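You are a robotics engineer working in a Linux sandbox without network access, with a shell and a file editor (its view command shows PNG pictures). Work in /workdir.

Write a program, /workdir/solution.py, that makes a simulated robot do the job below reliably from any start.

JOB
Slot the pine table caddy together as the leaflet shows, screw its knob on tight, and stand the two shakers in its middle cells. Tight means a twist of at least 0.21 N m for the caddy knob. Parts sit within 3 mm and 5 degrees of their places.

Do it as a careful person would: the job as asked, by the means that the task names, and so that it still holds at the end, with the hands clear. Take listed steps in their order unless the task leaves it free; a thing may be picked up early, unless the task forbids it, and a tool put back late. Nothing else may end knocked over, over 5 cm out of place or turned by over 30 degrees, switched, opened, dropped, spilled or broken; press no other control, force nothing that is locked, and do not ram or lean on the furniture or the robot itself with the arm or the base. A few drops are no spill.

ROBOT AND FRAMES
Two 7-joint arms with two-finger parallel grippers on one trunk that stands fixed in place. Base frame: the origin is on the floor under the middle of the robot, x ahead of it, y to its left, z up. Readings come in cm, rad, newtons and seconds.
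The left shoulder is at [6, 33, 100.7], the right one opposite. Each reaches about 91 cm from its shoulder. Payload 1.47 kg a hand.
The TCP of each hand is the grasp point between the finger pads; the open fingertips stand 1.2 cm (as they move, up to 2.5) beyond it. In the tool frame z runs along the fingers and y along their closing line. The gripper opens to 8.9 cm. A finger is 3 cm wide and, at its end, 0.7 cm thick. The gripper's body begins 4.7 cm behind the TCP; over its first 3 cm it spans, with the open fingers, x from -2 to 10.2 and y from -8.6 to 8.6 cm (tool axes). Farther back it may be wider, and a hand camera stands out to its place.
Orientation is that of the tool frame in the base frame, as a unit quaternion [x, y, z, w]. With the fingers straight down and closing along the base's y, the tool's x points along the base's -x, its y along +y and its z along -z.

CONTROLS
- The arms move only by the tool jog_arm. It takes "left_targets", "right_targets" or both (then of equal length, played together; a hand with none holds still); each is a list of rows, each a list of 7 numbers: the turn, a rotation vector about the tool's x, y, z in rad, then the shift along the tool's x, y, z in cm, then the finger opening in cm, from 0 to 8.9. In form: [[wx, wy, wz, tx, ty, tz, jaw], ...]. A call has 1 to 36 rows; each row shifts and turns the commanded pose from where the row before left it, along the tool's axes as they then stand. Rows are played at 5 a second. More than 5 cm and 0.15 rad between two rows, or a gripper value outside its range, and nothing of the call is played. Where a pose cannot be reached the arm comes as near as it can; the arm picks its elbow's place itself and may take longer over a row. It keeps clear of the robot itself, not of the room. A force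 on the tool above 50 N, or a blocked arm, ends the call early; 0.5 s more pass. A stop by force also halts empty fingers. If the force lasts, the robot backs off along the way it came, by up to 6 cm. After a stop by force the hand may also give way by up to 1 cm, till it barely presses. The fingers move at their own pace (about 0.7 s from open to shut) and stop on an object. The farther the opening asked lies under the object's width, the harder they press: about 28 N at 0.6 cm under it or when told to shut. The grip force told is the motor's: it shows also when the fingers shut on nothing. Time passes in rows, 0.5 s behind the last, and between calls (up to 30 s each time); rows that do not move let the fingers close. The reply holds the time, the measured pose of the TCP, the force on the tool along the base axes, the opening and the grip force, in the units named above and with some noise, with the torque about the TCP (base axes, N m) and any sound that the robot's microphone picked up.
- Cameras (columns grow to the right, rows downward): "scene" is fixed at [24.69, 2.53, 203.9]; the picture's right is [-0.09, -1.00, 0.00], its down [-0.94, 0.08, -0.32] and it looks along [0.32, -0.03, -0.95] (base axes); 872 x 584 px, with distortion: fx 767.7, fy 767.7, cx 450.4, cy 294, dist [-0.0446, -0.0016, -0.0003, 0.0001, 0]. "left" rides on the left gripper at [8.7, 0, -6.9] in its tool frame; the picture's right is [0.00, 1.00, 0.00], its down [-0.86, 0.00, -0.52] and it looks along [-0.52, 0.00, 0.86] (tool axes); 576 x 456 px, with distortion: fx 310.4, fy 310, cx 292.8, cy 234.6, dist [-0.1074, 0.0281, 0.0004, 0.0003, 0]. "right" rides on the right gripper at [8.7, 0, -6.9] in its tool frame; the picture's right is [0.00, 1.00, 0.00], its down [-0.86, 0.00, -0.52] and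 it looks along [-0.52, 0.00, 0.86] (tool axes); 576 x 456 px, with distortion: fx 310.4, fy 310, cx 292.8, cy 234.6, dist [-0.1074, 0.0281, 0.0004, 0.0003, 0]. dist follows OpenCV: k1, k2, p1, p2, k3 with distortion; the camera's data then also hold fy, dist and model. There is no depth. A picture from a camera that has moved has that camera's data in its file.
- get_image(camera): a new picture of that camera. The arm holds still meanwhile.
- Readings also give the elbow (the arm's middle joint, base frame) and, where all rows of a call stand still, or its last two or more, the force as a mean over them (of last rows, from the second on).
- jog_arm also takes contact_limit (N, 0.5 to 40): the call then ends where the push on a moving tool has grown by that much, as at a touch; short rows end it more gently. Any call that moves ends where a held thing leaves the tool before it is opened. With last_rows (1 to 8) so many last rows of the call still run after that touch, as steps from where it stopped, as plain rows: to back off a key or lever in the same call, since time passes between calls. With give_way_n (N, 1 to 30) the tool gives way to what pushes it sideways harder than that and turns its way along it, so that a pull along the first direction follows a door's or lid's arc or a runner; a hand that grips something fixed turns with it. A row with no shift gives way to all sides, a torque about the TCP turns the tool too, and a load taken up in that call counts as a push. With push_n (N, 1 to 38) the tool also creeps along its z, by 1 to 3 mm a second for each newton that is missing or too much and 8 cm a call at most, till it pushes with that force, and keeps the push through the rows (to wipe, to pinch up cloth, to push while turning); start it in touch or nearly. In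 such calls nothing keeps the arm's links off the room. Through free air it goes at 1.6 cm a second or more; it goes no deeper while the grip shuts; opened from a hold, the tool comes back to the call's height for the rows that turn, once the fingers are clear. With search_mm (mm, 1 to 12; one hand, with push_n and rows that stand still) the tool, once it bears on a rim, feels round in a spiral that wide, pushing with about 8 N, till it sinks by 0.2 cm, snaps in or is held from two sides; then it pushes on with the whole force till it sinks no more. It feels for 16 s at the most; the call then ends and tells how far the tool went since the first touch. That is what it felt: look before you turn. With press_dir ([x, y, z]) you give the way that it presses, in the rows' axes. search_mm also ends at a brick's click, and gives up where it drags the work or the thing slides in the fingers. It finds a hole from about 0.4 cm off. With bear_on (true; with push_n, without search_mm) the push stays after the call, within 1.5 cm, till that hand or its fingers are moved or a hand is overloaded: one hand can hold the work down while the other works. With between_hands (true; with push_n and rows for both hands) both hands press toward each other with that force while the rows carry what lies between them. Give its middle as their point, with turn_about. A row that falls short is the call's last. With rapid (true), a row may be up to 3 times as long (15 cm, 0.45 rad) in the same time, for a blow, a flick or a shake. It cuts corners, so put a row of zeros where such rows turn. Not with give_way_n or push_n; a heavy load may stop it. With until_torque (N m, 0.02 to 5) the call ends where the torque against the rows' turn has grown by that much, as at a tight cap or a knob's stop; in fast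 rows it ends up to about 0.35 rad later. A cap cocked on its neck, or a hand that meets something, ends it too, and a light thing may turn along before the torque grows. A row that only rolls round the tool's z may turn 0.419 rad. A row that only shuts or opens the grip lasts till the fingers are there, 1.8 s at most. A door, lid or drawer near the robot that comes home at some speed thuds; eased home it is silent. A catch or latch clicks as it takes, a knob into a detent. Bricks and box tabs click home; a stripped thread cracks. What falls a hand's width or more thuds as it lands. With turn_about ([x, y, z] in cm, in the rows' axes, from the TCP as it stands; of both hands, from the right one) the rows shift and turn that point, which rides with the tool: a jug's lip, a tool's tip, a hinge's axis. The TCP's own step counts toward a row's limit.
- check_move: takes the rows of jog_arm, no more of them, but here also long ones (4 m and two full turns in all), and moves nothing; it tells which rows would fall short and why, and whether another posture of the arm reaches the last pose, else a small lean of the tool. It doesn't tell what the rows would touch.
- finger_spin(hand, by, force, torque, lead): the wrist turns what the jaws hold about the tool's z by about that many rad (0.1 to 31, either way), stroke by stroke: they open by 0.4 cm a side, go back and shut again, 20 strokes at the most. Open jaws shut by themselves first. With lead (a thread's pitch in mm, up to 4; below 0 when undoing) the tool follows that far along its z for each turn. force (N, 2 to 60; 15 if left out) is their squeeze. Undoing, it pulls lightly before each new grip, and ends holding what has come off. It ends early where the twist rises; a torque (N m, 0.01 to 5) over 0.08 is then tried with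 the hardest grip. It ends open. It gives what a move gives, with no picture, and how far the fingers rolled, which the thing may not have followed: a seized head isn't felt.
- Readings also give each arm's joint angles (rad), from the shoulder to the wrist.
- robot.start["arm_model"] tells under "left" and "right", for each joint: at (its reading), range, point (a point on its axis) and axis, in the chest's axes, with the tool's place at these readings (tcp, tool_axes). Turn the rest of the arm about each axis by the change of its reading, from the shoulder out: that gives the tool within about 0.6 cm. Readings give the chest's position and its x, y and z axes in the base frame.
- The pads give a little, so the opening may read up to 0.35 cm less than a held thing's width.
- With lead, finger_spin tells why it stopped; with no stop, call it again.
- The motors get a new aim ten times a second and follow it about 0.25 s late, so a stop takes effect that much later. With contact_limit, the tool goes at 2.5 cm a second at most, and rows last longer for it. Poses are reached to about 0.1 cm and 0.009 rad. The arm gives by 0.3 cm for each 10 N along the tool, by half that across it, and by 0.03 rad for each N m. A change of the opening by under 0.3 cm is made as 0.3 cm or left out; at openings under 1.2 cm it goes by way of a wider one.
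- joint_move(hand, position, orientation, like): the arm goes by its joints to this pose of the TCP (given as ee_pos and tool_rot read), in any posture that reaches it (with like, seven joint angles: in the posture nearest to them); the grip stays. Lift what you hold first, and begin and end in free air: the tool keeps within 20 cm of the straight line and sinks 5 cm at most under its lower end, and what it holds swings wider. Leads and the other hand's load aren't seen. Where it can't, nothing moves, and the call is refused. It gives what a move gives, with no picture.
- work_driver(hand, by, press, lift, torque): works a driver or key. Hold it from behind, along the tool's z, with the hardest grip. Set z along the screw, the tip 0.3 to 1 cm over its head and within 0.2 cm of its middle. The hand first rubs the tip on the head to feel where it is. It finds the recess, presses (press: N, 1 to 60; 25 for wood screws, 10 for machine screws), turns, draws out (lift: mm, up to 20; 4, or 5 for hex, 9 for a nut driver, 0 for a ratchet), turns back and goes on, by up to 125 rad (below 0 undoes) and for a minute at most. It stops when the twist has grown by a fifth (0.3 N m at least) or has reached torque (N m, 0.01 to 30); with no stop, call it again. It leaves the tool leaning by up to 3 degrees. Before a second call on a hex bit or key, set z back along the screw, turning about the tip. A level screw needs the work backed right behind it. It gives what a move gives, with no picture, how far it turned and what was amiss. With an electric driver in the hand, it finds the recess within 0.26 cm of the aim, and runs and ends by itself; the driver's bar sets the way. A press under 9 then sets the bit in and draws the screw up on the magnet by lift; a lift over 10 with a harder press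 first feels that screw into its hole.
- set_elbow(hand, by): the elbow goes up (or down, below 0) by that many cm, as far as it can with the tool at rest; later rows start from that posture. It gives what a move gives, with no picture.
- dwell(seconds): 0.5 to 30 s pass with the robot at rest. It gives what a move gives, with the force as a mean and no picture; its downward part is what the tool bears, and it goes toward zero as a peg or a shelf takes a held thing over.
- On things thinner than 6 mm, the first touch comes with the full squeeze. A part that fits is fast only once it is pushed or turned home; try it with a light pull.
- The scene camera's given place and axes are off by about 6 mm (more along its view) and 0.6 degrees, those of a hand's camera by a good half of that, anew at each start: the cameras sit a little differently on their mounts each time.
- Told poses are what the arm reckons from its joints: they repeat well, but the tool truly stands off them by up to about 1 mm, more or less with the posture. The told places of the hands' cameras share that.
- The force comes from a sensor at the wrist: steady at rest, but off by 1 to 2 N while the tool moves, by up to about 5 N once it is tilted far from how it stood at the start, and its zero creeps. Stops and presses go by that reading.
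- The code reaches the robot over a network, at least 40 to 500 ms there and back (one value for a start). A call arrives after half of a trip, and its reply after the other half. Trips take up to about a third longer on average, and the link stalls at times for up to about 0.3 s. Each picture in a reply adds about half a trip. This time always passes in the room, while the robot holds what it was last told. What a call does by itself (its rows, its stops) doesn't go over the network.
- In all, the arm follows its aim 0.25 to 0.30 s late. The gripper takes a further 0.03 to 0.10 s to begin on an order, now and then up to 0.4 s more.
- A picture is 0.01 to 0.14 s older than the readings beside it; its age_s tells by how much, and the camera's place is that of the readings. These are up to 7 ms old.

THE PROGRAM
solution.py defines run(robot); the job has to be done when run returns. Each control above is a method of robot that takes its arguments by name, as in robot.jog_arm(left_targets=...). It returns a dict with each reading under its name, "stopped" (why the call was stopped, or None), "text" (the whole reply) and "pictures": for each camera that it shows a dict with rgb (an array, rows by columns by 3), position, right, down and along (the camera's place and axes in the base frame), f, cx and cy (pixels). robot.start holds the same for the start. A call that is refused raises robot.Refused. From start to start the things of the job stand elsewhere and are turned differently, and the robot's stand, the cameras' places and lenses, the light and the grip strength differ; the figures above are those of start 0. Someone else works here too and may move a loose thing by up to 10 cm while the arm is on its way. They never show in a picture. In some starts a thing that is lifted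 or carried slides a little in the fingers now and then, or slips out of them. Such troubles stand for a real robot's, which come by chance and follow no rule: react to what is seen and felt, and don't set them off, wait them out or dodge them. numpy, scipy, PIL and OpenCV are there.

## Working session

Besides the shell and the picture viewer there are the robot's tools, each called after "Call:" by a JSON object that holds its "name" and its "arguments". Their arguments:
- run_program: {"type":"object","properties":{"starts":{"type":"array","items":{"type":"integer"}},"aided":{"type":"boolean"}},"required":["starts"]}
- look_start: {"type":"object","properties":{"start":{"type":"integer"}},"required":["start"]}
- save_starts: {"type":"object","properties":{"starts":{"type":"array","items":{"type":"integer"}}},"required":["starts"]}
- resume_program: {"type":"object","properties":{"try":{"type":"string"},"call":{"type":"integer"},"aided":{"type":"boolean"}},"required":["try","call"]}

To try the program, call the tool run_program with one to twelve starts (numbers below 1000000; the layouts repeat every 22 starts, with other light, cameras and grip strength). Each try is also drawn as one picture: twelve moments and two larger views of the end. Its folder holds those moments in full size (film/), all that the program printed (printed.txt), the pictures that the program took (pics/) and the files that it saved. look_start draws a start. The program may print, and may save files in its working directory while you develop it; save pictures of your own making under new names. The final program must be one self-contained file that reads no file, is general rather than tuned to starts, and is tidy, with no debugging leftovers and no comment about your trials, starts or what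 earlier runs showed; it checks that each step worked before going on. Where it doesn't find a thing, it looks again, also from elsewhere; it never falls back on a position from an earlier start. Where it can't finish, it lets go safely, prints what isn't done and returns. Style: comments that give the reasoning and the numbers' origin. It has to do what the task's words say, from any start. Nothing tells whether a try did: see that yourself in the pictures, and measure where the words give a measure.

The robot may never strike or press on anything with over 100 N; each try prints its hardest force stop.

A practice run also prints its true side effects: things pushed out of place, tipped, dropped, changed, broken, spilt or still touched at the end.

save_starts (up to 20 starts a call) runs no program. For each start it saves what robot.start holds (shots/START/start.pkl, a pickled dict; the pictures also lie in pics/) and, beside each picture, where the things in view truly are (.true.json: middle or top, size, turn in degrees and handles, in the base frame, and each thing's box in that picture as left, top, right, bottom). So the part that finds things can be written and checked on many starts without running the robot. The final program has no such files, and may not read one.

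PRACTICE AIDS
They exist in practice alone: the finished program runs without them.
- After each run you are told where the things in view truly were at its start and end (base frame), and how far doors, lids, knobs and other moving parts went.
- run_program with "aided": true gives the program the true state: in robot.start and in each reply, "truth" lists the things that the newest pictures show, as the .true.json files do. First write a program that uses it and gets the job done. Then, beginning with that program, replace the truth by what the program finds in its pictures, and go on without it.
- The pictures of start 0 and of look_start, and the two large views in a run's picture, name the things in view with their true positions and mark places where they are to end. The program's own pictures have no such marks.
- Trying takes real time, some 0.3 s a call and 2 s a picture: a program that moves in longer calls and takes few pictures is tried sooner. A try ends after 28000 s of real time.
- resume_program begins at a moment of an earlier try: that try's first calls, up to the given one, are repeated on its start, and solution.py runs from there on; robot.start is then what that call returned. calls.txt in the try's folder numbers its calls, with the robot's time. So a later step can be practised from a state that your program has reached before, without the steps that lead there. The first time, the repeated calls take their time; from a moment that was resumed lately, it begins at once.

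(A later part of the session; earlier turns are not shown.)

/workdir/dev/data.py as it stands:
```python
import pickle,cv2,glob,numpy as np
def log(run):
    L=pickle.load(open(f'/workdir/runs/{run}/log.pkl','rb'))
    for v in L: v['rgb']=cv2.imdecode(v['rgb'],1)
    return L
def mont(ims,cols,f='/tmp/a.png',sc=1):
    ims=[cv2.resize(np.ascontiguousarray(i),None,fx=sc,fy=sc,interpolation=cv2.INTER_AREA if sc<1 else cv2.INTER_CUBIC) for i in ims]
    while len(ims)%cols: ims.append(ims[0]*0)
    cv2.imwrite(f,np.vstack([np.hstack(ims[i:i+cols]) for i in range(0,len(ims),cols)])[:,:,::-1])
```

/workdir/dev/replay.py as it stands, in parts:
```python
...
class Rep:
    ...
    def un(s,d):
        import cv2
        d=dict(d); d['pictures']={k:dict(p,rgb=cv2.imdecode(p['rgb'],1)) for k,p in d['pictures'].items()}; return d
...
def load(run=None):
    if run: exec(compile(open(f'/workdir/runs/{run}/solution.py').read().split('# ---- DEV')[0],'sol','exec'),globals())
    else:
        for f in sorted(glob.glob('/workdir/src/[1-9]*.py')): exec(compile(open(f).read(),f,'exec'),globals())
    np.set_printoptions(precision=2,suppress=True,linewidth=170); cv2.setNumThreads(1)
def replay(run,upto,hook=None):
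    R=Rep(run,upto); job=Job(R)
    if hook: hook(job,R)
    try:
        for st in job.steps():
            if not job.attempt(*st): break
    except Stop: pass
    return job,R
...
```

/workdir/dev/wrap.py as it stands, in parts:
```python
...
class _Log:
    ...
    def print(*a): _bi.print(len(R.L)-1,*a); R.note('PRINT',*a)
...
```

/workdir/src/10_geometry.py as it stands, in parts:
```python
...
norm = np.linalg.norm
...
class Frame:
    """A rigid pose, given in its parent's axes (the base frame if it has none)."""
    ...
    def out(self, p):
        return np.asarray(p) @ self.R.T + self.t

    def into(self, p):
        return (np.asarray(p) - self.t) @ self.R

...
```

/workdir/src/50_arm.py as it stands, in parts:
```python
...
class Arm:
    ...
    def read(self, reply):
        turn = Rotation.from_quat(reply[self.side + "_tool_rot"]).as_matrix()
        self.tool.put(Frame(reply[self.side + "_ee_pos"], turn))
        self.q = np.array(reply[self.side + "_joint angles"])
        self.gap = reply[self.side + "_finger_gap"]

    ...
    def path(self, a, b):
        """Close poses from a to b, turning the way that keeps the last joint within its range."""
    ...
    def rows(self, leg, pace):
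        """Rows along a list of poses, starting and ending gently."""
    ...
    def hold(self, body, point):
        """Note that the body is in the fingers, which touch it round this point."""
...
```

```bash
cd /workdir; cat src/80_job.py; cat dev/wrap.py dev/build.sh dev/batch.sh dev/dbg.py dev/tr.sh
```

```text
# ---------------------------------------------------------------- the job

ON_POST = 0.9       # how far the knob slides onto the post before the thread begins
PITCH = 0.1         # of that thread
TIGHT = 0.3         # N m: well over the 0.21 asked for, and under the 0.44 at which the pads slip
CELL_AT = 3.55      # a middle cell's centre, half way between middle rail and side rail
CADDY = [block(-12, 12, -8.5, 8.5, 0, 8.6)]


class Job(Handling):

    def __init__(self, robot):
        super().__init__(robot)
        self.site = None        # the room that the caddy will take up

    # -- making room

    def choose_site(self):
        """Where on the cutting board the caddy is built: across the robot, between the racks,
        and near enough for the far rail, the last cross board and the far cell."""
        scene, (left, right) = self.scene, self.arms
        loose = [scene.mat, scene.floor, scene.knob, *scene.shakers]
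        options = []
        for x, y in itertools.product(np.arange(-7.4, 4), np.arange(-12, 12.1, 0.5)):
            site = Body("site", CADDY, scene.mat.out((x, y, 0)), scene.mat.R @ spin(np.pi / 2))
            if scene.clearance(site.carry(site.balls), loose) < 1.5:
                continue
            rail = Frame(site.out((0, -RAIL_AT, 8)), site.R @ tool_axes(np.pi, 30 * DEG))
            cross = Frame(site.out((10.2, 0, 13)), site.R @ tool_axes(-np.pi / 2, 35 * DEG))
            cell = Frame(site.out((0, -CELL_AT, 19.5)), tool_axes(0))
            spare = min(left.spare(rail), right.spare(cross), max(a.spare(cell) for a in self.arms))
            crowd = sum(self.in_the_way(b, site) for b in loose[2:])
            options.append((min(spare, 1.5) + 0.1 * spare - 0.5 * crowd, site))
        if not options:
            raise Trouble("there is no room to build the caddy")
        self.site = max(options, key=lambda option: option[0])[1]

    @staticmethod
    def in_the_way(body, site):
        """Whether a loose thing is too near the caddy for the hands to work on either."""
        balls = body.world().carry(body.balls)
        return (site.distance(balls[:, :3]) - balls[:, 3]).min() < 2.8

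    def spots(self, body, arms):
        """Free places on the cutting board or beside it, from where one of the arms can go on."""
        scene, options = self.scene, []
        ignore = [scene.mat, body]
        for x, y in itertools.product(np.arange(-13.5, 12, 1.5), np.arange(-49.5, 50, 1.5)):
            if 33.5 < abs(y) < 40:      # not on the cutting board's rim
                continue
            point = scene.mat.out((x, y, 0))
            point[2] = scene.support(point)
            # The knob is laid pointing away, so it can't roll toward the table's edge.
            pose = lying(body, 0).moved(point) if body is scene.knob else Frame(point)
            if body is scene.knob and x < -11.5:
                continue
            body_balls = pose.carry(body.balls)
            room = min(scene.clearance(body_balls, ignore),
                       (self.site.distance(body_balls[:, :3]) - body_balls[:, 3]).min() - 2)
            spare = max(arm.spare(Frame(point + 13 * EZ, tool_axes(0))) for arm in arms)
            if room > 1.2:
                cost = 0.6 * (4 - min(room, 4)) + 0.8 * (1.5 - min(spare, 1.5))
                options.append((cost + 0.01 * norm(point - self.site.t), pose))
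        goals = []
        for cost, pose in sorted(options, key=lambda option: option[0]):
            if all(norm(pose.t - goal.pose.t) > 2.9 for goal in goals) and len(goals) < 120:
                goals += [Goal(p, 1, cost) for p in ([pose] if body is scene.knob else turns(pose, 18))]
        return goals

    def put_aside(self, body, arms=None):
        if not self.set_down(body, lambda: self.spots(body, arms or self.arms)):
            raise Trouble(f"there is no way to put the {body.name} aside")

    def cell_arms(self):
        """The arm that reaches straight down into the far cell best, as a list."""
        cell = Frame(self.site.out((0, -CELL_AT, 19.5)), tool_axes(0))
        return [max(self.arms, key=lambda arm: arm.spare(cell))]

    def place_floor(self):
        scene = self.scene
        self.choose_site()
        for _ in range(6):
            crowd = [b for b in (*scene.shakers, scene.knob) if self.in_the_way(b, self.site)]
            shift, _ = scene.floor.apart(self.site)
            askew = abs(wrap(heading(scene.floor.R[:, 0]) - heading(self.site.R[:, 0]), np.pi))
            if crowd:
                self.put_aside(crowd[0], None if crowd[0] is scene.knob else self.cell_arms())
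            elif shift < 0.8 and askew < 4 * DEG:
                # The floor is the same turned by half; its axes are taken as those of the site.
                if scene.floor.R[:, 0] @ self.site.R[:, 0] < 0:
                    scene.floor.put(scene.floor @ Frame(R=spin(np.pi)))
                self.site.put(scene.floor.world(), scene.floor)
                return
            elif not self.set_down(scene.floor, lambda: [Goal(p, 1, 0) for p in turns(self.site, 2)]):
                raise Trouble("the caddy floor is out of reach")
        raise Trouble("the caddy floor doesn't stay in its place")

    # -- the leaflet's steps; seats are in the floor's axes (x to the left, y toward the robot)

    def place_board(self, board, place, yaw, entry):
        seat = Frame(place, spin(yaw), self.scene.floor)
        if not self.fit_in(board, [Goal(p, entry, 0) for p in turns(seat, 2)]):
            raise Trouble(f"the {board.name} is out of reach")

    def place_side_rail(self, k):
        """The far one first; its tabs go 1 cm into the floor."""
        place = (0, (-RAIL_AT, RAIL_AT)[k], FLOOR_THICK - TAB)
        self.place_board(self.scene.side_rails[1 - k], place, 0, TAB)

    def place_cross_board(self, k):
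        """It meets the side rails 4.6 cm above the floor."""
        place = (-CROSS_AT[k], 0, FLOOR_THICK)
        self.place_board(self.scene.cross_boards[k], place, np.pi / 2, 4.6)

    def place_middle_rail(self):
        self.place_board(self.scene.middle_rail, (0, 0, FLOOR_THICK), 0, POST_TOP - FLOOR_THICK)

    def bring(self, body, goals, arms, **options):
        """Fit a loose thing in; if no arm can do that in one go, by way of a place between."""
        for _ in range(3):
            if self.fit_in(body, goals, **options):
                return
            self.put_aside(body, arms)
        raise Trouble(f"the {body.name} is out of reach")

    def place_knob(self):
        seat = Frame(EZ * (POST_TOP - ON_POST), parent=self.scene.floor)
        self.bring(self.scene.knob, [Goal(p, ON_POST, 0) for p in turns(seat, 24)], self.arms)

    def place_shaker(self, k):
        """The far cell first, for the shaker that is nearer to the arm that can reach it."""
        scene, arms = self.scene, self.cell_arms() if k == 0 else self.arms
        free = [b for b in scene.shakers if not b.home]
        body = min(free, key=lambda b: (b.parent is None, not stands(b), norm(b.middle() - arms[0].shoulder)))
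        seat = Frame((0, (-CELL_AT, CELL_AT)[k], FLOOR_THICK), parent=scene.floor)
        if not stands(body) and body.parent is None:
            self.put_aside(body, arms)
        # In the cell's middle the glass would graze the knob's bulb on its way down.
        self.bring(body, [Goal(p, 7.2, 0) for p in turns(seat, 36)], arms, aside=0.45)

    # -- screwing the knob on

    def holds(self, arm):
        """Grips on an arm's own side that keep the caddy from turning: the end of the outer cross
        board that sticks out toward the robot, or the end of the middle rail."""
        floor, s = self.scene.floor.world(), arm.sign
        for tilt in (45, 55, 70):
            for place, yaw, width, cost in (((10.2 * s, 10.0, 6.8), -90, 0.8, 0),
                                            ((9.6 * s, 0, 9.3), 90 + 90 * s, 1.4, 0.5)):
                pose = floor @ Frame(place, tool_axes(yaw * DEG, tilt * DEG))
                yield Grip(pose, pose.t, width, width + 2.0, cost)

    def plan_screwing(self):
        """The turning arm, the other arm's grip, and the first and last yaw of a stroke."""
        scene, options = self.scene, []
        top = scene.knob.world().out(6.1 * EZ)
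        arm = max(self.arms, key=lambda a: a.spare(Frame(top, tool_axes(0))))
        yaws = arm.azimuth(top) + np.arange(130, -131, -13) * DEG
        hands = [arm.balls(Frame(top, tool_axes(yaw)), 4.5) for yaw in yaws]
        for grip in self.holds(arm.other):
            cost = (grip.cost + arm.other.strain([grip.pose], 4)[0] + self.crowding(
                arm.other, grip.pose, (grip.width, grip.opening), scene.family(scene.floor)))
            holder = arm.other.balls(grip.pose, grip.width)
            free = [between(hand, holder) > APART for hand in hands]
            runs = [list(run) for ok, run in itertools.groupby(range(len(yaws)), free.__getitem__) if ok]
            run = max(runs, key=len, default=[])
            if len(run) > 8:
                options.append((cost - 0.1 * len(run), grip, yaws[run[0]], yaws[run[-1]]))
        cost, *choice = min(options, key=lambda option: option[0], default=[np.inf])
        if cost == np.inf:
            raise Trouble("there is no way to hold the caddy while its knob is turned")
        return arm, *choice

    def hold_caddy(self, arm, grip):
        floor = self.scene.floor
        own = floor.world().inverse() @ grip.pose
        self.travel(arm, grip.pose.moved(6 * EZ), OPEN)
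        if not self.sees(floor, [arm.look()]):
            raise Trouble("the caddy isn't where it was")
        pose = floor.world() @ own
        arm.jaw = grip.opening
        arm.go(pose.moved(5 * EZ))
        if arm.feel(pose, 6, 0.5, 0.2) > 0.3:
            raise Trouble("the holding hand met the caddy too soon")
        arm.set_jaw(0)
        if abs(arm.gap - grip.width) > 0.3:
            raise Trouble("the holding hand didn't get hold of the caddy")

    def stroke(self, arm, start, angle, step, **options):
        """Grip the knob, turn it by an angle, let go and turn back; returns (turned, stopped)."""
        arm.set_jaw(0)
        if not 2.6 < arm.gap < 3.4:
            raise Trouble("the knob isn't between the fingers")
        count, before = int(np.ceil(abs(angle) / step)), arm.twist(arm.tool)
        row = vec(0, 0, 1, 0, 0, PITCH / (2 * np.pi)) * angle / count
        stopped = arm.play([row] * count, **options)
        turned = before - arm.twist(arm.tool)
        arm.set_jaw(4.5)
        back = arm.twist(arm.tool) - arm.twist(start)
        count = int(np.ceil(abs(back) / 0.38)) or 1
        arm.play([vec(0, 0, back / count, 0, 0, 0)] * count + [np.zeros(6)])
        # The hand may have given way; put it over the post again, at the height it has come to.
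        start = Frame(np.r_[start.t[:2], arm.tool.t[2]], start.R)
        if not arm.at(start, 0.08, DEG):
            arm.go(start)
        return turned, "torque" in stopped

    def tighten_knob(self):
        scene, knob = self.scene, self.scene.knob
        arm, grip, first, last = self.plan_screwing()
        self.withdraw(arm)
        self.hold_caddy(arm.other, grip)
        height = 6.1 + knob.t[2]
        self.travel(arm, arm.leaned(Frame(scene.floor.out(EZ * (height + 5)), tool_axes(first))), OPEN)
        if not self.sees(knob, [arm.look()]):
            raise Trouble("the knob isn't on its post")
        start = Frame(scene.floor.out(EZ * height), tool_axes(first))
        arm.jaw = 5.0
        arm.go(arm.path(arm.tool.world(), start.moved(3 * EZ)))
        if arm.feel(start, 6, 0.5, 0.2) > 0.3:
            raise Trouble("the turning hand met the knob too soon")
        # The thread is six turns long. A push sets it in; quick strokes end as the twist rises.
        total, stopped = self.stroke(arm, start, first - last, 0.3, push_n=5)
        while not stopped and total < 10 * 2 * np.pi:
            turned, stopped = self.stroke(arm, start, first - last, 0.36, until_torque=0.2)
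            total += max(turned, 0.5)
        # The reading at rest relaxes, so tight means: a fresh grip meets that twist again at once.
        tight = False
        for _ in range(6 if stopped else 0):
            turned, stopped = self.stroke(arm, start, 1.5, 0.1, until_torque=TIGHT)
            tight = stopped and turned < 0.4
            if tight:
                break
        self.let_go_of_all()
        seat = Frame(EZ * (FLOOR_THICK + scene.middle_rail.high[2]))
        knob.t = seat.t.copy()
        self.verify(arm, knob, seat)
        if not tight:
            raise Trouble("the knob doesn't get tight")

    # -- the whole

    def let_go_of_all(self):
        """Open the hands that carry nothing, and lift them clear."""
        for arm in sorted(self.arms, key=lambda a: -a.tool.t[2]):
            if not arm.held and arm.jaw != OPEN:
                arm.jaw = max(arm.jaw, round(min(arm.gap + 1.5, OPEN), 1))
                arm.move(arm.path(arm.tool.world(), arm.tool.moved(5.5 * EZ)), pace=2)
                arm.set_jaw(OPEN)

    def steps(self):
        partial = functools.partial
        return [("find the parts", self.survey),
                ("lay the caddy floor ready", self.place_floor),
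                *[(f"slot in side rail {k + 1}", partial(self.place_side_rail, k)) for k in range(2)],
                *[(f"slot in cross board {k + 1}", partial(self.place_cross_board, k)) for k in range(4)],
                ("slot in the middle rail", self.place_middle_rail),
                ("put the knob on the post", self.place_knob),
                ("screw the knob tight", self.tighten_knob),
                *[(f"stand shaker {k + 1} in its cell", partial(self.place_shaker, k)) for k in range(2)]]

    def attempt(self, name, step):
        """Do a step; after trouble, get clear, take stock and try again."""
        trouble = None
        for _ in range(5):
            try:
                if trouble and step != self.survey:
                    self.let_go_of_all()
                    self.take_stock(trouble.body if isinstance(trouble, Dropped) else None)
                step()
                return True
            except Trouble as new:
                trouble = new
                print(f"{name}: {trouble}")
        return False

    def finish(self):
        """Put back what is still held, and take the hands away."""
        for arm in self.arms:
            with contextlib.suppress(Trouble):
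                if arm.held:
                    pose = arm.taken_at
                    self.travel(arm, arm.leaned(pose.moved(3.5 * EZ)))
                    arm.feel(pose.moved(-0.5 * EZ), 5, enough=0.8)
                    self.release(arm)
        with contextlib.suppress(Trouble):
            self.let_go_of_all()
            for arm in self.arms:
                self.withdraw(arm)


def run(robot):
    job = Job(robot)
    steps = job.steps()
    while steps and job.attempt(*steps[0]):
        steps.pop(0)
    job.finish()
    print("Not done: " + "; ".join(name for name, _ in steps) if steps else "The caddy is done.")


# ---- DEV LOGGING
import pickle as _pk, traceback as _tb, time as _time, builtins as _bi
class _Log:
    def __init__(s, robot):
        s.r=robot; s.start=robot.start; s.Refused=robot.Refused; s.L=[('start',{},s.pack(robot.start))]; s.f=open('trace.txt','w'); s.t=0
    def pack(s,d):
        d=dict(d); d['pictures']={k:dict(p,rgb=cv2.imencode('.png',np.asarray(p['rgb']))[1]) for k,p in (d.get('pictures') or {}).items()}; return d
    def note(s,*a): _bi.print(len(s.L)-1,'t%.0f'%s.t,*a,file=s.f,flush=True)
    def __getattr__(s,name):
        def call(**k):
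            who='>'.join(f.name for f in _tb.extract_stack()[:-1] if f.name not in ('run','_run','attempt','call','play','<module>','<listcomp>') and 'solution' in f.filename)
            try: r=getattr(s.r,name)(**k)
            except s.Refused as e:
                s.L.append((name,k,str(e))); s.note(name,'REFUSED',e); raise
            s.L.append((name,k,s.pack(r if name=='get_image' else dict(r,pictures=None)))); s.t=r.get('time',s.t)
            h=k.get('hand') or k.get('camera') or ('left' if 'left_targets' in k else 'right')
            if name=='get_image': s.note('pic',h[0],who); return r
            f=lambda v:' '.join('%.2f'%x for x in v)
            s.note(name[:3],h[0],who,{a:b for a,b in k.items() if a in('contact_limit','until_torque','push_n')} or '','p',f(r[h+'_ee_pos']),'g',r[h+'_finger_gap'],'F',f(r[h+'_wrist_force']),'Tz',r[h+'_torque'][2],'q',f(r[h+'_joint angles']),'STOP '+r['stopped'][:50] if r['stopped'] else '',*[l for l in r['text'].split('\n') if 'sound' in l.lower() or 'heard' in l.lower()])
            return r
        return call
_run=run
def run(robot):
    global print
    R=_Log(robot)
    def print(*a): _bi.print(len(R.L)-1,*a); R.note('PRINT',*a)
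    att=Job.attempt
    def attempt(self,name,step):
        ok=att(self,name,step); R.note('==',name,ok); return ok
    Job.attempt=attempt
    try: _run(R)
    except Exception: _bi.print(_tb.format_exc()[-1500:])
    finally:
        _pk.dump(R.L,open('log.pkl','wb')); _bi.print('time',R.t,'calls',len(R.L))
#!/bin/bash
cd /workdir; cat src/*.py > solution.py; [ "$1" = final ] || cat dev/wrap.py >> solution.py; python -m py_compile solution.py && wc -l solution.py
#!/bin/bash
# dev/batch.sh TAG "starts" opts...   -> /tmp/mock/TAG_N.txt
t=$1; s=$2; shift 2; mkdir -p /tmp/mock; cd /workdir
echo $s | tr ' ' '\n' | xargs -P 2 -I{} sh -c "timeout 900 python dev/mock.py {} $* > /tmp/mock/${t}_{}.txt 2>&1"
for n in $s; do grep -v -E ' OK t|^   (seated|set down|travel|touch|joint_move)' /tmp/mock/${t}_$n.txt | cut -c1-200 | head -14; done
"""exec with N set: job,M=upto(N,k) runs the mock through k steps (cached by pickle is not possible; rerun)"""
import sys
src=open('/workdir/dev/mock.py').read().replace("if __name__=='__main__': main()","")
exec(compile(src,'mock','exec'),globals())
def upto(n,k,**o):
    OPT.update(o); M=Mock(n); job=Job(M)
    for name,step in job.steps()[:k]:
        if not job.attempt(name,step): print('FAILED',name); break
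    return job,M
#!/bin/bash
# dev/tr.sh RUN from to
awk -v a=$2 -v b=$3 '$1>=a && $1<=b' /workdir/runs/$1*/trace.txt | grep -v ' pic ' | sed -E 's/ [a-z_>]*>([a-z_]+>[a-z_]+>[a-z_]+) / \1 /; s/ jog//; s/>go>move//; s/the force on the tool changed.*/F/; s/\{.contact_limit.: ([0-9]+)\}/c\1/; s/ Tz [-0-9.]+//; s/([0-9]\.[0-9])[0-9]/\1/g' | cut -c1-190
```

```bash
cd /workdir; cat dev/mock.py; cat dev/replay.py
```

```text
"""offline mock: python dev/mock.py START [slip=N] [move=name] [slide=N] [pics=1] [upto=k] [v=1]"""
import sys,glob,json,pickle,time,os
os.environ['OMP_NUM_THREADS']=os.environ['OPENBLAS_NUM_THREADS']='1'
for f in sorted(glob.glob('/workdir/src/[1-9]*.py')): exec(compile(open(f).read(),f,'exec'))
cv2.setNumThreads(1); np.set_printoptions(precision=2,suppress=True,linewidth=170)
OPT=dict(a.split('=') for a in sys.argv[2:] if '=' in a)
COL={'caddy floor':(205,133,66),'side rail':(200,140,75),'cross board':(215,183,128),'middle rail':(140,76,40),'cutting board':(150,186,158),'long rack':(200,200,200),'short rack':(200,200,200),'hand':(35,35,38)}
def convex(shape,name):
    if isinstance(shape,Prism): return [(n,o,shape.low,shape.high,COL[name]) for n,o in shape.solids]
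    out=[]; c=np.array(circle(1,n=20))
    for h0,h1,r0,r1 in zip(shape.h,shape.h[1:],shape.r,shape.r[1:]):
        if h1-h0<.05: continue
        k=(r1-r0)/(h1-h0); n=np.c_[c,np.full(20,-k)]; o=np.full(20,r0-k*h0); s=norm(n,axis=1); r=max(r0,r1,.4*(name=='middle rail'))
        if name=='middle rail': n,o,s,h1=np.c_[c,np.zeros(20)],np.full(20,.4),np.ones(20),h1+.005
        col={'knob':(200,150,35) if h1<2 else (130,70,42),'salt shaker':(235,235,235) if h1<8.1 else (150,150,152),'pepper shaker':(45,45,42) if h1<8.1 else (150,150,152),'middle rail':(40,25,15)}.get(name,(170,170,170))
        out.append((np.vstack([n/s[:,None],EZ,-EZ]),np.r_[o/s,h1,-h0],vec(-r,-r,h0),vec(r,r,h1),col))
    return out
def inside(b,p):
    p=b.world().into(p); return np.any([((p@n.T-o)<0).all(1) for s in b.shapes for n,o,*_ in convex(s,b.name)],0)
class Refused(Exception): pass
class Mock:
    Refused=Refused
    def __init__(s,n):
        s.start=pickle.load(open(f'/workdir/shots/{n%22}/start.pkl','rb')); s.rng=rng=np.random.default_rng(n); T={}
        for f in glob.glob(f'/workdir/shots/{n%22}/pics/*.true.json')+glob.glob(f'/workdir/shots/{n%22+22}/pics/*scene.true.json'):
            for t in json.load(open(f))['things']: T.setdefault(t['name'],t)
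        W=s.W=Scene(); W.shakers[0].name,W.shakers[1].name='salt shaker','pepper shaker'; m=T['middle rail']; R=spin(wrap(m['yaw']*DEG,np.pi)); W.mat.put(Frame(np.r_[m['centre'][:2],74.7]-R@vec(0,32,0),R))
        W.long_rack.put(W.mat@Frame((0,26,0))); W.short_rack.put(W.mat@Frame((5.5,-25.2,0)))
        t=T['caddy floor']; W.floor.put(Frame((*t['centre'][:2],74.7),spin(t['yaw']*DEG)))
        W.known=[W.mat,W.floor,W.long_rack,W.short_rack,*W.boards]
        for b,nm in ((W.knob,'caddy knob'),(W.shakers[0],'salt shaker'),(W.shakers[1],'pepper shaker')):
            t=T[nm]; c=np.array(t['centre'])
            if t['tilt']<5: b.put(Frame(c-EZ*4.8))
            else:
                y=t['yaw']*DEG
                if t['tilt']>95 and (W.support(c+spin(y)@EX*3)>W.support(c-spin(y)@EX*3)): y+=np.pi
                elif t['tilt']<95 and (n//22+n)%2: y+=np.pi
                b.put(Frame(c*[1,1,0],spin(y))@lying(b,74.7)); W.lay(b)
            W.known.append(b)
        s.A={h:Arm(s,h) for h in ('left','right')}; s.t=0; s.calls=0; s.lifts=0; s.turned=0; s.warned={}; s.npic=0; s.slip=None
        for a in s.A.values():
            a.cmd=a.tool.world(); a.fix=a.forward(a.q)[0].inverse()@a.tool; a.err=Frame(rng.normal(0,.3,3),rot(rng.normal(0,.005,3))); a.bias=rng.normal(0,.03,3); a.B=rng.normal(0,.04,(3,7)); a.true=Frame(a.tool.t,a.tool.R); a.body=None
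        p=s.start['pictures']['left']; s.K={k:p[k] for k in ('f','fy','cx','cy','dist')}
        u,v=np.meshgrid(np.arange(576.),np.arange(456.)); K=np.array([[p['f'],0,p['cx']],[0,p['fy'],p['cy']],[0,0,1]])
        xy=cv2.undistortPoints(np.stack([u,v],-1).reshape(-1,1,2),K,np.array(p['dist'])).reshape(456,576,2); s.rays=np.dstack([xy,u*0+1]).astype('f4')
        s.cam=Frame((8.67,0,-6.99),np.array([EY,(-.856,0,-.5169),(-.5169,0,.856)]).T); s.cache={}
    def warn(s,k,m):
        if s.calls>s.warned.get(k,-9)+1: print('   !! call',s.calls,k,m)
        s.warned[k]=s.calls
    def reply(s,stopped=None):
        s.calls+=1; s.t+=.8; d={'stopped':stopped,'time':s.t,'text':''}
        for h,a in s.A.items(): d.update({h+'_ee_pos':a.tool.t.tolist(),h+'_tool_rot':Rotation.from_matrix(a.tool.R).as_quat().tolist(),h+'_joint angles':a.q.tolist(),h+'_finger_gap':a.gap,h+'_wrist_force':[0,0,0],h+'_torque':[0,0,0]})
        return d
    def ik(s,a,pose,it=6):
        q=a.q.copy()
        for i in range(it):
            now,J=a.forward(q); now=now@a.fix; e=np.r_[pose.t-now.t,30*rotvec(pose.R@now.R.T)]; J[3:]*=30
            if norm(e)<.01: break
            P=J.T@np.linalg.inv(J@J.T+.5*np.eye(6)); d=P@e
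            q=np.clip(q+d*min(1,.3/max(abs(d).max(),1e-9)),*a.limits); q[3]=max(q[3],.45)
        s.setq(a,q)
    def setq(s,a,q): a.q=q; a.tool.put(a.forward(q)[0]@a.fix); a.true.put(a.tool.moved(a.bias+a.B@np.sin(q)))
    def seats(s,b):
        F=FLOOR_THICK; P={'side rail':[((0,y,F-1),0) for y in (-6.8,6.8)],'cross board':[((x,0,F),np.pi/2) for x in CROSS_AT],'middle rail':[((0,0,F),0)],'knob':[((0,0,9.2-min(s.turned,37.7)/62.8),0)],'caddy floor':[]}.get(b.name,[((0,y,F),0) for y in (-3.55,3.55)])
        for t,y in P:
            seat=s.W.floor.world()@Frame(t,spin(y)); w=b.world(); e=(w.t-seat.t); L=0 if is_turned(b) else b.high[0]
            if w.R[:,0]@seat.R[:,0]<0: seat=seat@Frame(R=spin(np.pi))
            lat=max(abs(seat.into(w.out((x,0,0)))-(x,0,0))[:2].max() for x in (-L,L))
            if lat<(.8 if 'shaker' in b.name else .17) and lean(b)<6*DEG: return seat,lat,e[2]
    def contact(s,a):
        W=s.W; fam=W.family(a.body) if a.body else []
        hb=a.true.carry(hand_balls(round(a.gap,1)))
        for b in W.besides(fam+[getattr(a,'fixed',None)]):
            d=(b.distance(hb[:,:3])-hb[:,3]).min()
            if d<-.1: return f'{a.side} hand in {b.name} {d:.2f}'
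        if (hb[:,2]-hb[:,3]).min()<73.5: return 'hand in table'
        if a.body:
            st=s.seats(a.body)
            if st: return 'seated' if st[2]<0 else None
            lb=a.body.world().carry(a.body.balls)
            if is_turned(a.body) and stands(a.body): lb=a.body.world().carry(np.vstack([a.body.balls[2:],np.c_[circle(1,n=8),np.zeros((8,2))]]))
            for b in W.besides(fam):
                d=(b.distance(lb[:,:3])-lb[:,3]).min()
                if d<(-.25 if 'rack' in b.name else -.03): return f'{a.body.name} in {b.name} {d:.2f}'
            if (lb[:,2]-lb[:,3]).min()<73.47: return 'load in table'
    def fall(s,b,slip=False):
        W=s.W; st=s.seats(b); w=b.world()
        if st and st[2]<(1.5 if not slip else .5):
            if not(b is W.knob and s.turned): print('   seated',b.name,'lateral %.2f high %.2f lean %.1f'%(st[1],st[2],lean(b)/DEG))
            b.put(Frame(np.r_[w.t[:2],st[0].t[2]]) if 'shaker' in b.name else st[0],W.floor); return
        if is_turned(b) and (slip or not stands(b)):
            b.put(Frame(np.r_[b.middle()[:2],0],spin(heading(w.R[:,2]) if not slip else s.rng.uniform(0,7)))@lying(b,74.7))
            while slip and W.clearance(b.carry(b.balls),[b,W.mat])<.3: b.t[:2]+=s.rng.normal(0,1.5,2); b.t[0]=np.clip(b.t[0],57,80)
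            W.lay(b); return
        if slip and b is not W.floor:
            c=b.middle()
            for k in range(3000):
                R=spin(heading(w.R[:,0])+s.rng.normal(0,.1+k/300))@rot(EX*np.pi/2*s.rng.choice([-1,1])); p=np.r_[c[:2]+s.rng.normal(0,1+k/60,2),74.7+b.high[1]]; b.put(Frame(p-R@b.pivot,R))
                if W.clearance(b.carry(b.balls),[b,W.mat])>.5 and W.support(p)>74 and W.clearance(np.r_[p,1][None],[b,W.mat])>1: break
            print('   fell to',b.middle()); return
        z=W.support(w.t); print('   set down',b.name,w.t,'drop %.2f lean %.1f'%(w.t[2]-z,lean(b)/DEG)); b.put(Frame(np.r_[w.t[:2],z],swing(w.R[:,2],EZ)@w.R))
    def fingers(s,a,jaw):
        if a.body or getattr(a,'fixed',None):
            if jaw>a.gap:
                b,a.body,a.fixed,a.gap=a.body,None,None,jaw; o=s.A['left' if a.side=='right' else 'right']
                if b and getattr(o,'fixed',None) is b: o.body,o.fixed=b,None; b.put(b.world(),o.true)
                elif b: s.fall(b)
            return
        if jaw<a.gap:
            ys=np.arange(-a.gap/2,a.gap/2,.02); tip=fingertip(max(jaw,2) if jaw else 2)
            for b in s.W.known[1:]:
                if norm(b.middle()-a.true.t)>16: continue
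                P=np.array([(x,y,tip-z) for x in (-1.3,0,1.3) for z in (.1,.6,1.2,2) for y in ys]) if not 'rack' in b.name else np.zeros((1,3))+99
                for dx in ((0,) if b is not s.W.floor else (0,.3,-.3,.6,-.6)):
                    y=P[inside(b,a.true.out(P+(dx,0,0))),1]
                    if len(y): break
                if len(y) and np.ptp(y)>jaw:
                    if np.ptp(y)>6.5 and jaw==0:
                        tip=fingertip(np.ptp(y)); 
                    a.gap=np.ptp(y); mid=(y.max()+y.min())/2
                    if abs(mid)>.25: print('   grasp off centre',b.name,round(mid,2))
                    if b.parent is s.W.floor and (not is_turned(b) or b is s.W.knob) or any(o.body is b for o in s.A.values()): a.fixed=b; return
                    b.put(b.world(),a.true); b.t[1]-=mid; a.body=b; s.lifts+=1; a.z0=a.true.t[2]; a.way=0
                    if str(s.lifts) in OPT.get('slip','').split(','): s.slip=float(OPT.get('after',12))
                    if str(s.lifts) in OPT.get('slide','').split(','): a.slide=True
                    return
        a.gap=jaw
    def jog_arm(s,left_targets=None,right_targets=None,contact_limit=None,until_torque=None,push_n=None):
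        a=s.A['left' if left_targets else 'right']; o=s.A['right' if left_targets else 'left']; rows=left_targets or right_targets; stop=None
        if not 1<=len(rows)<=36: raise Refused('rows')
        for r in rows:
            roll=abs(r[0])+abs(r[1])<1e-9
            if norm(r[:3])>(.419 if roll else .15) or norm(r[3:6])>5 or not 0<=r[6]<=8.9: raise Refused(f'row {np.array(r)}')
        for r in rows:
            r=np.array(r); s.fingers(a,r[6]); s.t+=.2; n=int(norm(r[3:6])/(.05 if contact_limit else 1.5))+1; c0=a.cmd; c1=c0@Frame(r[3:6],rot(r[:3]))
            if getattr(a,'fixed',None) is s.W.knob and r[2]:
                s.turned+=r[2]; s.W.knob.t[2]=9.2-min(s.turned,37.7)/62.8; s.torque=max(0,s.turned-37.7)*.24
                if until_torque and s.torque>until_torque: s.turned+=r[2]*.5; stop='the torque grew by the amount asked'
            for k in range(1,n+1 if np.any(r[:6]) else 0):
                a.cmd=c0.toward(c1,k/n); s.ik(a,a.cmd); c=s.contact(a)
                if a.body: a.way+=norm(r[3:6])/n
                if a.body and getattr(a,'slide',0) and a.way>10:
                    a.slide=False; a.body.put(a.true@Frame((.3,0,.3),rot(EY*7*DEG))@a.true.inverse()@a.body.world(),a.true); print('   SLIDE',a.body.name)
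                if a.body and s.slip and a.way>s.slip:
                    b,a.body,a.gap,s.slip=a.body,None,0,None; print('   SLIP',b.name); s.fall(b,True); stop='the held thing left the tool'; break
                if c and contact_limit: stop='the force on the tool changed by as much as was asked'; OPT.get('v') and print('   touch',c); break
                if c and not(c=='seated' or a.body and a.way<1): s.warn('HIT',c)
                d=between(a.balls(),o.balls())
                if d<.5: s.warn('ARMS',d)
                for b in s.W.known:
                    if b.name==OPT.get('move','').replace('_',' ') and norm(b.middle()-a.true.t)<15:
                        OPT['move']=''; t=b.t.copy()
                        for _ in range(99):
                            b.t=t+spin(s.rng.uniform(0,7))@EX*s.rng.uniform(4,10)
                            if s.W.clearance(b.carry(b.balls),s.W.family(b)+[s.W.mat])>.5 and s.W.support(b.middle())==s.W.support(b.middle()-b.t+t): break
                        print('   MOVED',b.name,b.t-t)
            if stop: a.cmd=a.tool.world(); break
        if not a.at(a.cmd): s.warn('SHORT',(a.side,a.tool.apart(a.cmd),a.q)); a.cmd=a.tool.world(); stop='fell short'
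        return s.reply(stop)
    def joint_move(s,hand,position,orientation,like=None):
        a=s.A[hand]; a.cmd=Frame(position,Rotation.from_quat(orientation).as_matrix())
        if like is None: raise Refused('no like')
        q0=a.q.copy(); p0=a.tool.t.copy()
        for u in np.linspace(0,1,15):
            s.setq(a,q0+u*(like-q0)); c=s.contact(a); c and s.warn('HIT jm',c); d=between(*[x.swept([x.tool]) for x in s.A.values()]); d<.5 and s.warn('ARMS jm',d)
            v=a.tool.t-p0; w=unit(a.cmd.t-p0); dev=norm(v-w*np.clip(v@w,0,norm(a.cmd.t-p0)))
            if dev>20 or a.tool.t[2]<min(p0[2],a.cmd.t[2])-5: s.warn('JM path',(dev,a.tool.t))
        s.jm=getattr(s,'jm',0)+1
        s.setq(a,np.array(like)); s.ik(a,a.cmd,20); s.t+=3; OPT.get('v') and print('   joint_move',hand); return s.reply()
    def dwell(s,seconds): s.t+=seconds; return s.reply()
    def get_image(s,camera):
        a=s.A[camera]; C=a.true@s.cam@a.err; told=a.tool@s.cam
        pic=dict(s.K,position=told.t,right=told.R[:,0],down=told.R[:,1],along=told.R[:,2],rgb=np.zeros((456,576,3))); V=View.__new__(View); V.focal=vec(s.K['f'],s.K['fy']); V.centre=vec(s.K['cx'],s.K['cy']); V.dist=s.K['dist']; V.camera=lambda:C
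        img=np.zeros((456,576,3),'f4')+(170,131,82); Z=np.full((456,576),1e9,'f4'); light=unit(vec(-.35,.5,1))
        for b in s.W.known+[Body('hand',hand_shapes(round(x.gap,1)),x.true.t,x.true.R) for x in s.A.values()]:
            w=b.world(); eye=w.into(C.t); M=(w.R.T@C.R).astype('f4')
            for sh in b.shapes:
                if id(sh) not in s.cache: s.cache[id(sh),b.name]=s.cache.get((id(sh),b.name)) or convex(sh,b.name)
                for n,o,lo,hi,col in s.cache[id(sh),b.name]:
                    P=w.out(np.array(list(itertools.product(*[np.linspace(x,y,4) for x,y in zip(lo,hi)])))); P=P[C.into(P)[:,2]>.3]
                    if not len(P): continue
                    uv=V.project(P); (u0,v0),(u1,v1)=np.clip(uv.min(0)-4,0,(576,456)).astype(int),np.clip(uv.max(0)+5,0,(576,456)).astype(int)
                    if u1<=u0 or v1<=v0: continue
                    ray=s.rays[v0:v1,u0:u1]; room=o-n@eye; enter=np.zeros(ray.shape[:2],'f4'); leave=enter+1e8; k=np.zeros(enter.shape,'u1')
                    for j,(nn,rm) in enumerate(zip((n@M).astype('f4'),room.astype('f4'))):
                        rate=ray@nn+1e-9; t=rm/rate; up=(rate<0)&(t>enter); enter[up]=t[up]; k[up]=j; np.minimum(leave,t,out=leave,where=rate>0)
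                    hit=(enter<leave)&(enter>0)&(enter<Z[v0:v1,u0:u1]); c=(.6+.4*(n@w.R.T@light))[k[hit]][:,None]*col
                    if b is s.W.floor and sh is b.shapes[0]:
                        p=np.abs(eye+(ray[hit]@M.T)*enter[hit][:,None]); c[(abs(p[:,0]-6.8)<1.525)&(abs(p[:,1]-6.8)<.475)]=(45,28,15)
                    Z[v0:v1,u0:u1][hit]=enter[hit]; img[v0:v1,u0:u1][hit]=c
        pic['rgb']=np.clip(cv2.GaussianBlur(img,(0,0),.7)+s.rng.standard_normal(img.shape,'f4')*2,0,255).astype('u1'); s.npic+=1
        if OPT.get('pics'): os.makedirs('/tmp/mp',exist_ok=True); cv2.imwrite('/tmp/mp/%03d_%s.png'%(s.calls,camera),pic['rgb'][...,::-1])
        s.reply(); s.t-=.4; return {'pictures':{camera:pic}}
def main():
    if OPT.get('sol'):
        G={}; exec(compile(open('/workdir/solution.py').read(),'solution.py','exec'),G); os.chdir('/tmp'); return G['run'](Mock(int(sys.argv[1])))
    n=int(sys.argv[1]); M=Mock(n); t0=time.time(); job=Job(M)
    if OPT.get('v'):
        tr=job.travel
        def travel(arm,goal,jaw=None): print('   travel',M.calls,arm.side,goal.t,'twist %.0f tilt %.0f'%(arm.twist(goal)/DEG,angle_between(goal.R[:,2],-EZ)/DEG),arm.held and arm.held.name); tr(arm,goal,jaw)
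        job.travel=travel
    for k,(name,step) in enumerate(job.steps()[:int(OPT.get('upto',99))]):
        ok=job.attempt(name,step); print(n,name,'OK' if ok else 'FAILED','t %.0f calls %d pics %d cpu %.0f'%(M.t,M.calls,M.npic,time.time()-t0),job.site.world().t if k==1 and ok else '',flush=True)
        if not ok: break
    job.finish(); print(n,'END torque %.2f'%getattr(M,'torque',0),'t %.0f jm %d'%(M.t,M.jm),'in caddy',len(M.W.family(M.W.floor))-1,[M.W.floor.into(b.world().t) for b in M.W.shakers])
if __name__=='__main__': main()
"""exec this; job,R=replay('016_start0',upto) runs the *current or logged* program on logged replies till call `upto` is asked for"""
import sys,glob,pickle,os,time
os.environ['OMP_NUM_THREADS']=os.environ['OPENBLAS_NUM_THREADS']='1'
sys.path.insert(0,'/workdir/dev')
from data import mont
class Stop(BaseException): pass
class Rep:
    class Refused(Exception): pass
    def __init__(s,run,upto):
        s.L=pickle.load(open(glob.glob(f'/workdir/runs/{run}/log.pkl')[0],'rb')); s.n=0; s.upto=upto; s.start=s.un(s.L[0][2]); s.truth={}
    def un(s,d):
        import cv2
        d=dict(d); d['pictures']={k:dict(p,rgb=cv2.imdecode(p['rgb'],1)) for k,p in d['pictures'].items()}; return d
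    def __getattr__(s,name):
        def call(**k):
            if s.n+1>=min(s.upto,len(s.L)) or s.L[s.n+1][0]!=name:
                f=sys._getframe(); s.stack={}
                while f: s.stack.setdefault(f.f_code.co_name,dict(f.f_locals)); f=f.f_back
                print('stop at',s.n+1,name); raise Stop
            s.n+=1; r=s.L[s.n][2]
            if isinstance(r,str): raise s.Refused(r)
            if name=='get_image': s.seen=r.get('truth')
            return s.un(r)
        return call
def load(run=None):
    if run: exec(compile(open(f'/workdir/runs/{run}/solution.py').read().split('# ---- DEV')[0],'sol','exec'),globals())
    else:
        for f in sorted(glob.glob('/workdir/src/[1-9]*.py')): exec(compile(open(f).read(),f,'exec'),globals())
    np.set_printoptions(precision=2,suppress=True,linewidth=170); cv2.setNumThreads(1)
def replay(run,upto,hook=None):
    R=Rep(run,upto); job=Job(R)
    if hook: hook(job,R)
    try:
        for st in job.steps():
            if not job.attempt(*st): break
    except Stop: pass
    return job,R
def overlay(V,bodies,others=(),sc=1.5):
    im=cv2.resize(V.rgb.astype('u1'),None,fx=sc,fy=sc,interpolation=cv2.INTER_CUBIC)
    e=Edges(V,bodies,others,4); a=e.agreement()
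    for (u,v),x in zip(e.uv,a): cv2.circle(im,(int(((u+.5)*sc-.5)*16),int(((v+.5)*sc-.5)*16)),14,(0,0,255) if x>.4 else (255,0,255),-1,cv2.LINE_AA,4)
    return im
def true(R,name,near=None,n=None):
    n=n or R.n
    while n>0:
        r=R.L[n][2]
        if R.L[n][0]=='get_image':
            ts=r.get('truth') or []; ts=ts if isinstance(ts,list) else sum([v if isinstance(v,list) else v.get('things',[]) for v in ts.values()],[])
            ts=[t for t in ts if name in t['name']]
            if ts: return min(ts,key=lambda t:0 if near is None else norm(np.array(t['centre'])-near))
        n-=1
```

```bash
cd /workdir; for r in runs/017_start{25,36,39}; do echo == $r; n=$(grep -n "left the tool" $r/trace.txt | cut -d: -f1); for k in $n; do sed -n "$((k-3)),$((k+2))p" $r/trace.txt | sed -E 's/ q [-0-9. ]+/ /' | cut -c1-220; echo; done; done; cat runs/017_start36/printed.txt | head -40
```

```text
== runs/017_start25
== runs/017_start36
== runs/017_start39
70 slot in side rail 2: the side rail slipped out of the fingers
92 slot in side rail 2: the side rail is nowhere to be seen
115 slot in side rail 2: the side rail is nowhere to be seen
136 slot in side rail 2: the side rail is nowhere to be seen
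158 slot in side rail 2: the side rail is nowhere to be seen
160 Not done: slot in side rail 2; slot in cross board 1; slot in cross board 2; slot in cross board 3; slot in cross board 4; slot in the middle rail; put the knob on the post; screw the knob tight; stand shaker 1 in its cell; stand shaker 2 in its cell
time 287.8 calls 161
```

View /workdir/runs/017_start36/pics/075_left.png

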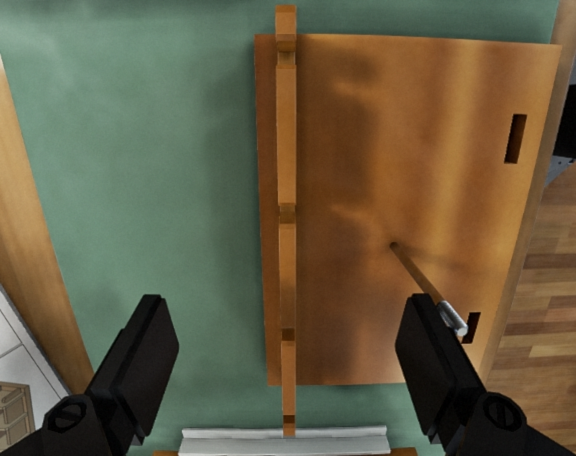

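```bash
cd /workdir; cat > /tmp/s1.py <<'E'
exec(open('/workdir/dev/replay.py').read()); load()
for RUN in ('017_start25','017_start36','017_start39'):
    R=Rep(RUN,9999); L=R.L
    for n,(name,k,r) in enumerate(L):
        if isinstance(r,dict) and r.get('stopped') and 'left the tool' in r['stopped'] or name=='dwell':
            if name=='dwell': continue
            h='left' if 'left_targets' in k else 'right'
            print(RUN,n,r['stopped'][:60])
            for m in range(n-6,n+1):
                x=L[m][2]
                if L[m][0]!='get_image': print('   ',m,L[m][0],x['time'],x[h+'_ee_pos'],x[h+'_finger_gap'],len(L[m][1].get(h+'_targets',[])))
R=Rep('017_start36',9999)
ims=[R.un(r)['pictures'][k['camera']]['rgb'] for n,(name,k,r) in enumerate(R.L) if name=='get_image' and 70<n<95]
print(len(ims)); cv2.imwrite('/tmp/a.png',np.vstack([np.hstack(ims[0:2]),np.hstack(ims[2:4])])[...,::-1])
E
python /tmp/s1.py; cat dev/data.py
```

```text
017_start25 105 stopped in row 4 (right hand): the held thing left the tool;
    99 jog_arm 224.5 [74.66, -17.84, 85.93] 8.88 13
    101 jog_arm 226.8 [74.65, -17.8, 86.01] 3.15 3
    102 jog_arm 230.6 [74.65, -17.88, 80.58] 3.15 14
    103 jog_arm 231.9 [74.65, -17.88, 80.61] 0.8 1
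    104 jog_arm 233.7 [74.61, -17.87, 83.11] 0.8 5
    105 jog_arm 235.4 [74.66, -17.91, 91.35] 0.0 20
017_start25 227 stopped in row 18 (left hand): the held thing left the tool;
    221 jog_arm 452.8 [54.63, -26.76, 82.6] 8.88 16
    223 jog_arm 455.0 [54.26, -26.72, 82.61] 5.27 3
    224 jog_arm 458.1 [54.25, -26.62, 78.24] 5.27 12
    225 jog_arm 460.1 [54.25, -26.61, 78.25] 3.09 1
    226 jog_arm 461.8 [54.28, -26.6, 80.7] 3.09 5
    227 jog_arm 466.2 [58.56, -10.12, 94.04] 0.0 29
017_start36 69 stopped in row 20 (left hand): the held thing left the tool;
    64 jog_arm 131.3 [69.07, 28.99, 85.46] 3.16 3
    65 jog_arm 134.7 [68.91, 29.04, 80.22] 3.16 14
    66 jog_arm 135.9 [68.9, 29.06, 80.24] 0.8 1
    67 jog_arm 137.5 [68.91, 29.02, 82.78] 0.8 5
    68 jog_arm 141.5 [68.93, 29.04, 82.74] 0.8 0
    69 jog_arm 146.1 [56.99, 11.73, 92.5] 0.0 24
017_start39 44 stopped in row 5 (left hand): the held thing left the tool; 
    38 jog_arm 92.5 [56.88, 17.65, 82.47] 8.89 21
    40 jog_arm 94.5 [56.7, 17.4, 82.47] 5.28 3
    41 jog_arm 97.4 [56.74, 17.43, 78.54] 5.28 11
    42 jog_arm 98.6 [56.76, 17.41, 78.53] 3.08 1
    43 jog_arm 100.3 [56.73, 17.38, 81.06] 3.08 5
    44 jog_arm 102.5 [56.74, 17.37, 88.47] 0.0 30
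12
import pickle,cv2,glob,numpy as np
def log(run):
    L=pickle.load(open(f'/workdir/runs/{run}/log.pkl','rb'))
    for v in L: v['rgb']=cv2.imdecode(v['rgb'],1)
    return L
def mont(ims,cols,f='/tmp/a.png',sc=1):
    ims=[cv2.resize(np.ascontiguousarray(i),None,fx=sc,fy=sc,interpolation=cv2.INTER_AREA if sc<1 else cv2.INTER_CUBIC) for i in ims]
    while len(ims)%cols: ims.append(ims[0]*0)
    cv2.imwrite(f,np.vstack([np.hstack(ims[i:i+cols]) for i in range(0,len(ims),cols)])[:,:,::-1])
```

View /tmp/a.png

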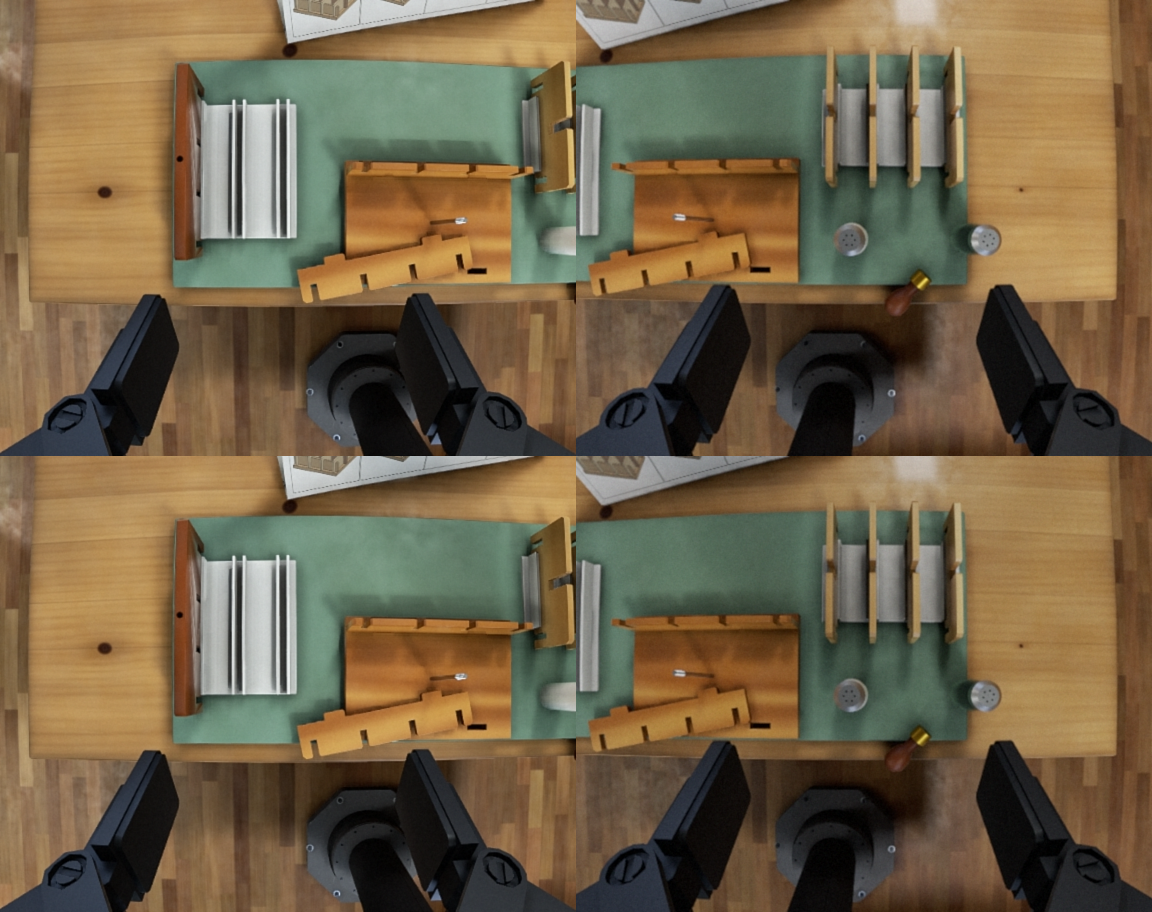

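```bash
cd /workdir; cat > /tmp/s2.py <<'E'
exec(open('/workdir/dev/replay.py').read()); load()
def things(r):
    ts=r.get('truth') or []
    return ts if isinstance(ts,list) else sum([v if isinstance(v,list) else v.get('things',[]) for v in ts.values()],[])
for RUN in sorted(glob.glob('/workdir/runs/01[67]_*')):
    RUN=os.path.basename(RUN); L=Rep(RUN,9999).L; out=[]; last={}; hold={}
    for n,(name,k,r) in enumerate(L):
        if isinstance(r,str) or n==0: continue
        if name=='get_image':
            for t in things(r): last[t['name']]=t
            for h,(nm,p0,done) in list(hold.items()):
                T=Frame(r[h+'_ee_pos'],Rotation.from_quat(r[h+'_tool_rot']).as_matrix())
                if nm in [t['name'] for t in things(r)] and r[h+'_finger_gap']>.3:
                    hold[h]=(nm,p0,T.into(last[nm]['centre'])-p0)
        elif name=='jog_arm':
            h='left' if 'left_targets' in k else 'right'; rows=k[h+'_targets']
            T=Frame(r[h+'_ee_pos'],Rotation.from_quat(r[h+'_tool_rot']).as_matrix())
            if rows[-1][6]==0 and h not in hold and r[h+'_finger_gap']>.3 and len(rows)==1:
                c=[t for t in last.values() if any(w in t['name'] for w in ('rail','cross','knob','shaker','floor'))]
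                t=min(c,key=lambda t:norm(np.array(t['centre'])-T.out((0,0,2.5)))); hold[h]=(t['name'],T.into(t['centre']),None)
            elif h in hold and (rows[-1][6]>0 or r[h+'_finger_gap']<.3):
                nm,p0,d=hold.pop(h)
                if r[h+'_finger_gap']<.3: out.append(nm[:9]+':OUT')
                elif d is not None: out.append('%s:%.1f'%(nm.replace('caddy ','')[:4],np.hypot(d[0],d[2])))
    print(RUN[4:],' '.join(out))
E
python /tmp/s2.py
```

```text
Traceback (most recent call last):
  File "/tmp/s2.py", line 12, in <module>
    T=Frame(r[h+'_ee_pos'],Rotation.from_quat(r[h+'_tool_rot']).as_matrix())
            ~^^^^^^^^^^^^^
KeyError: 'right_ee_pos'
```

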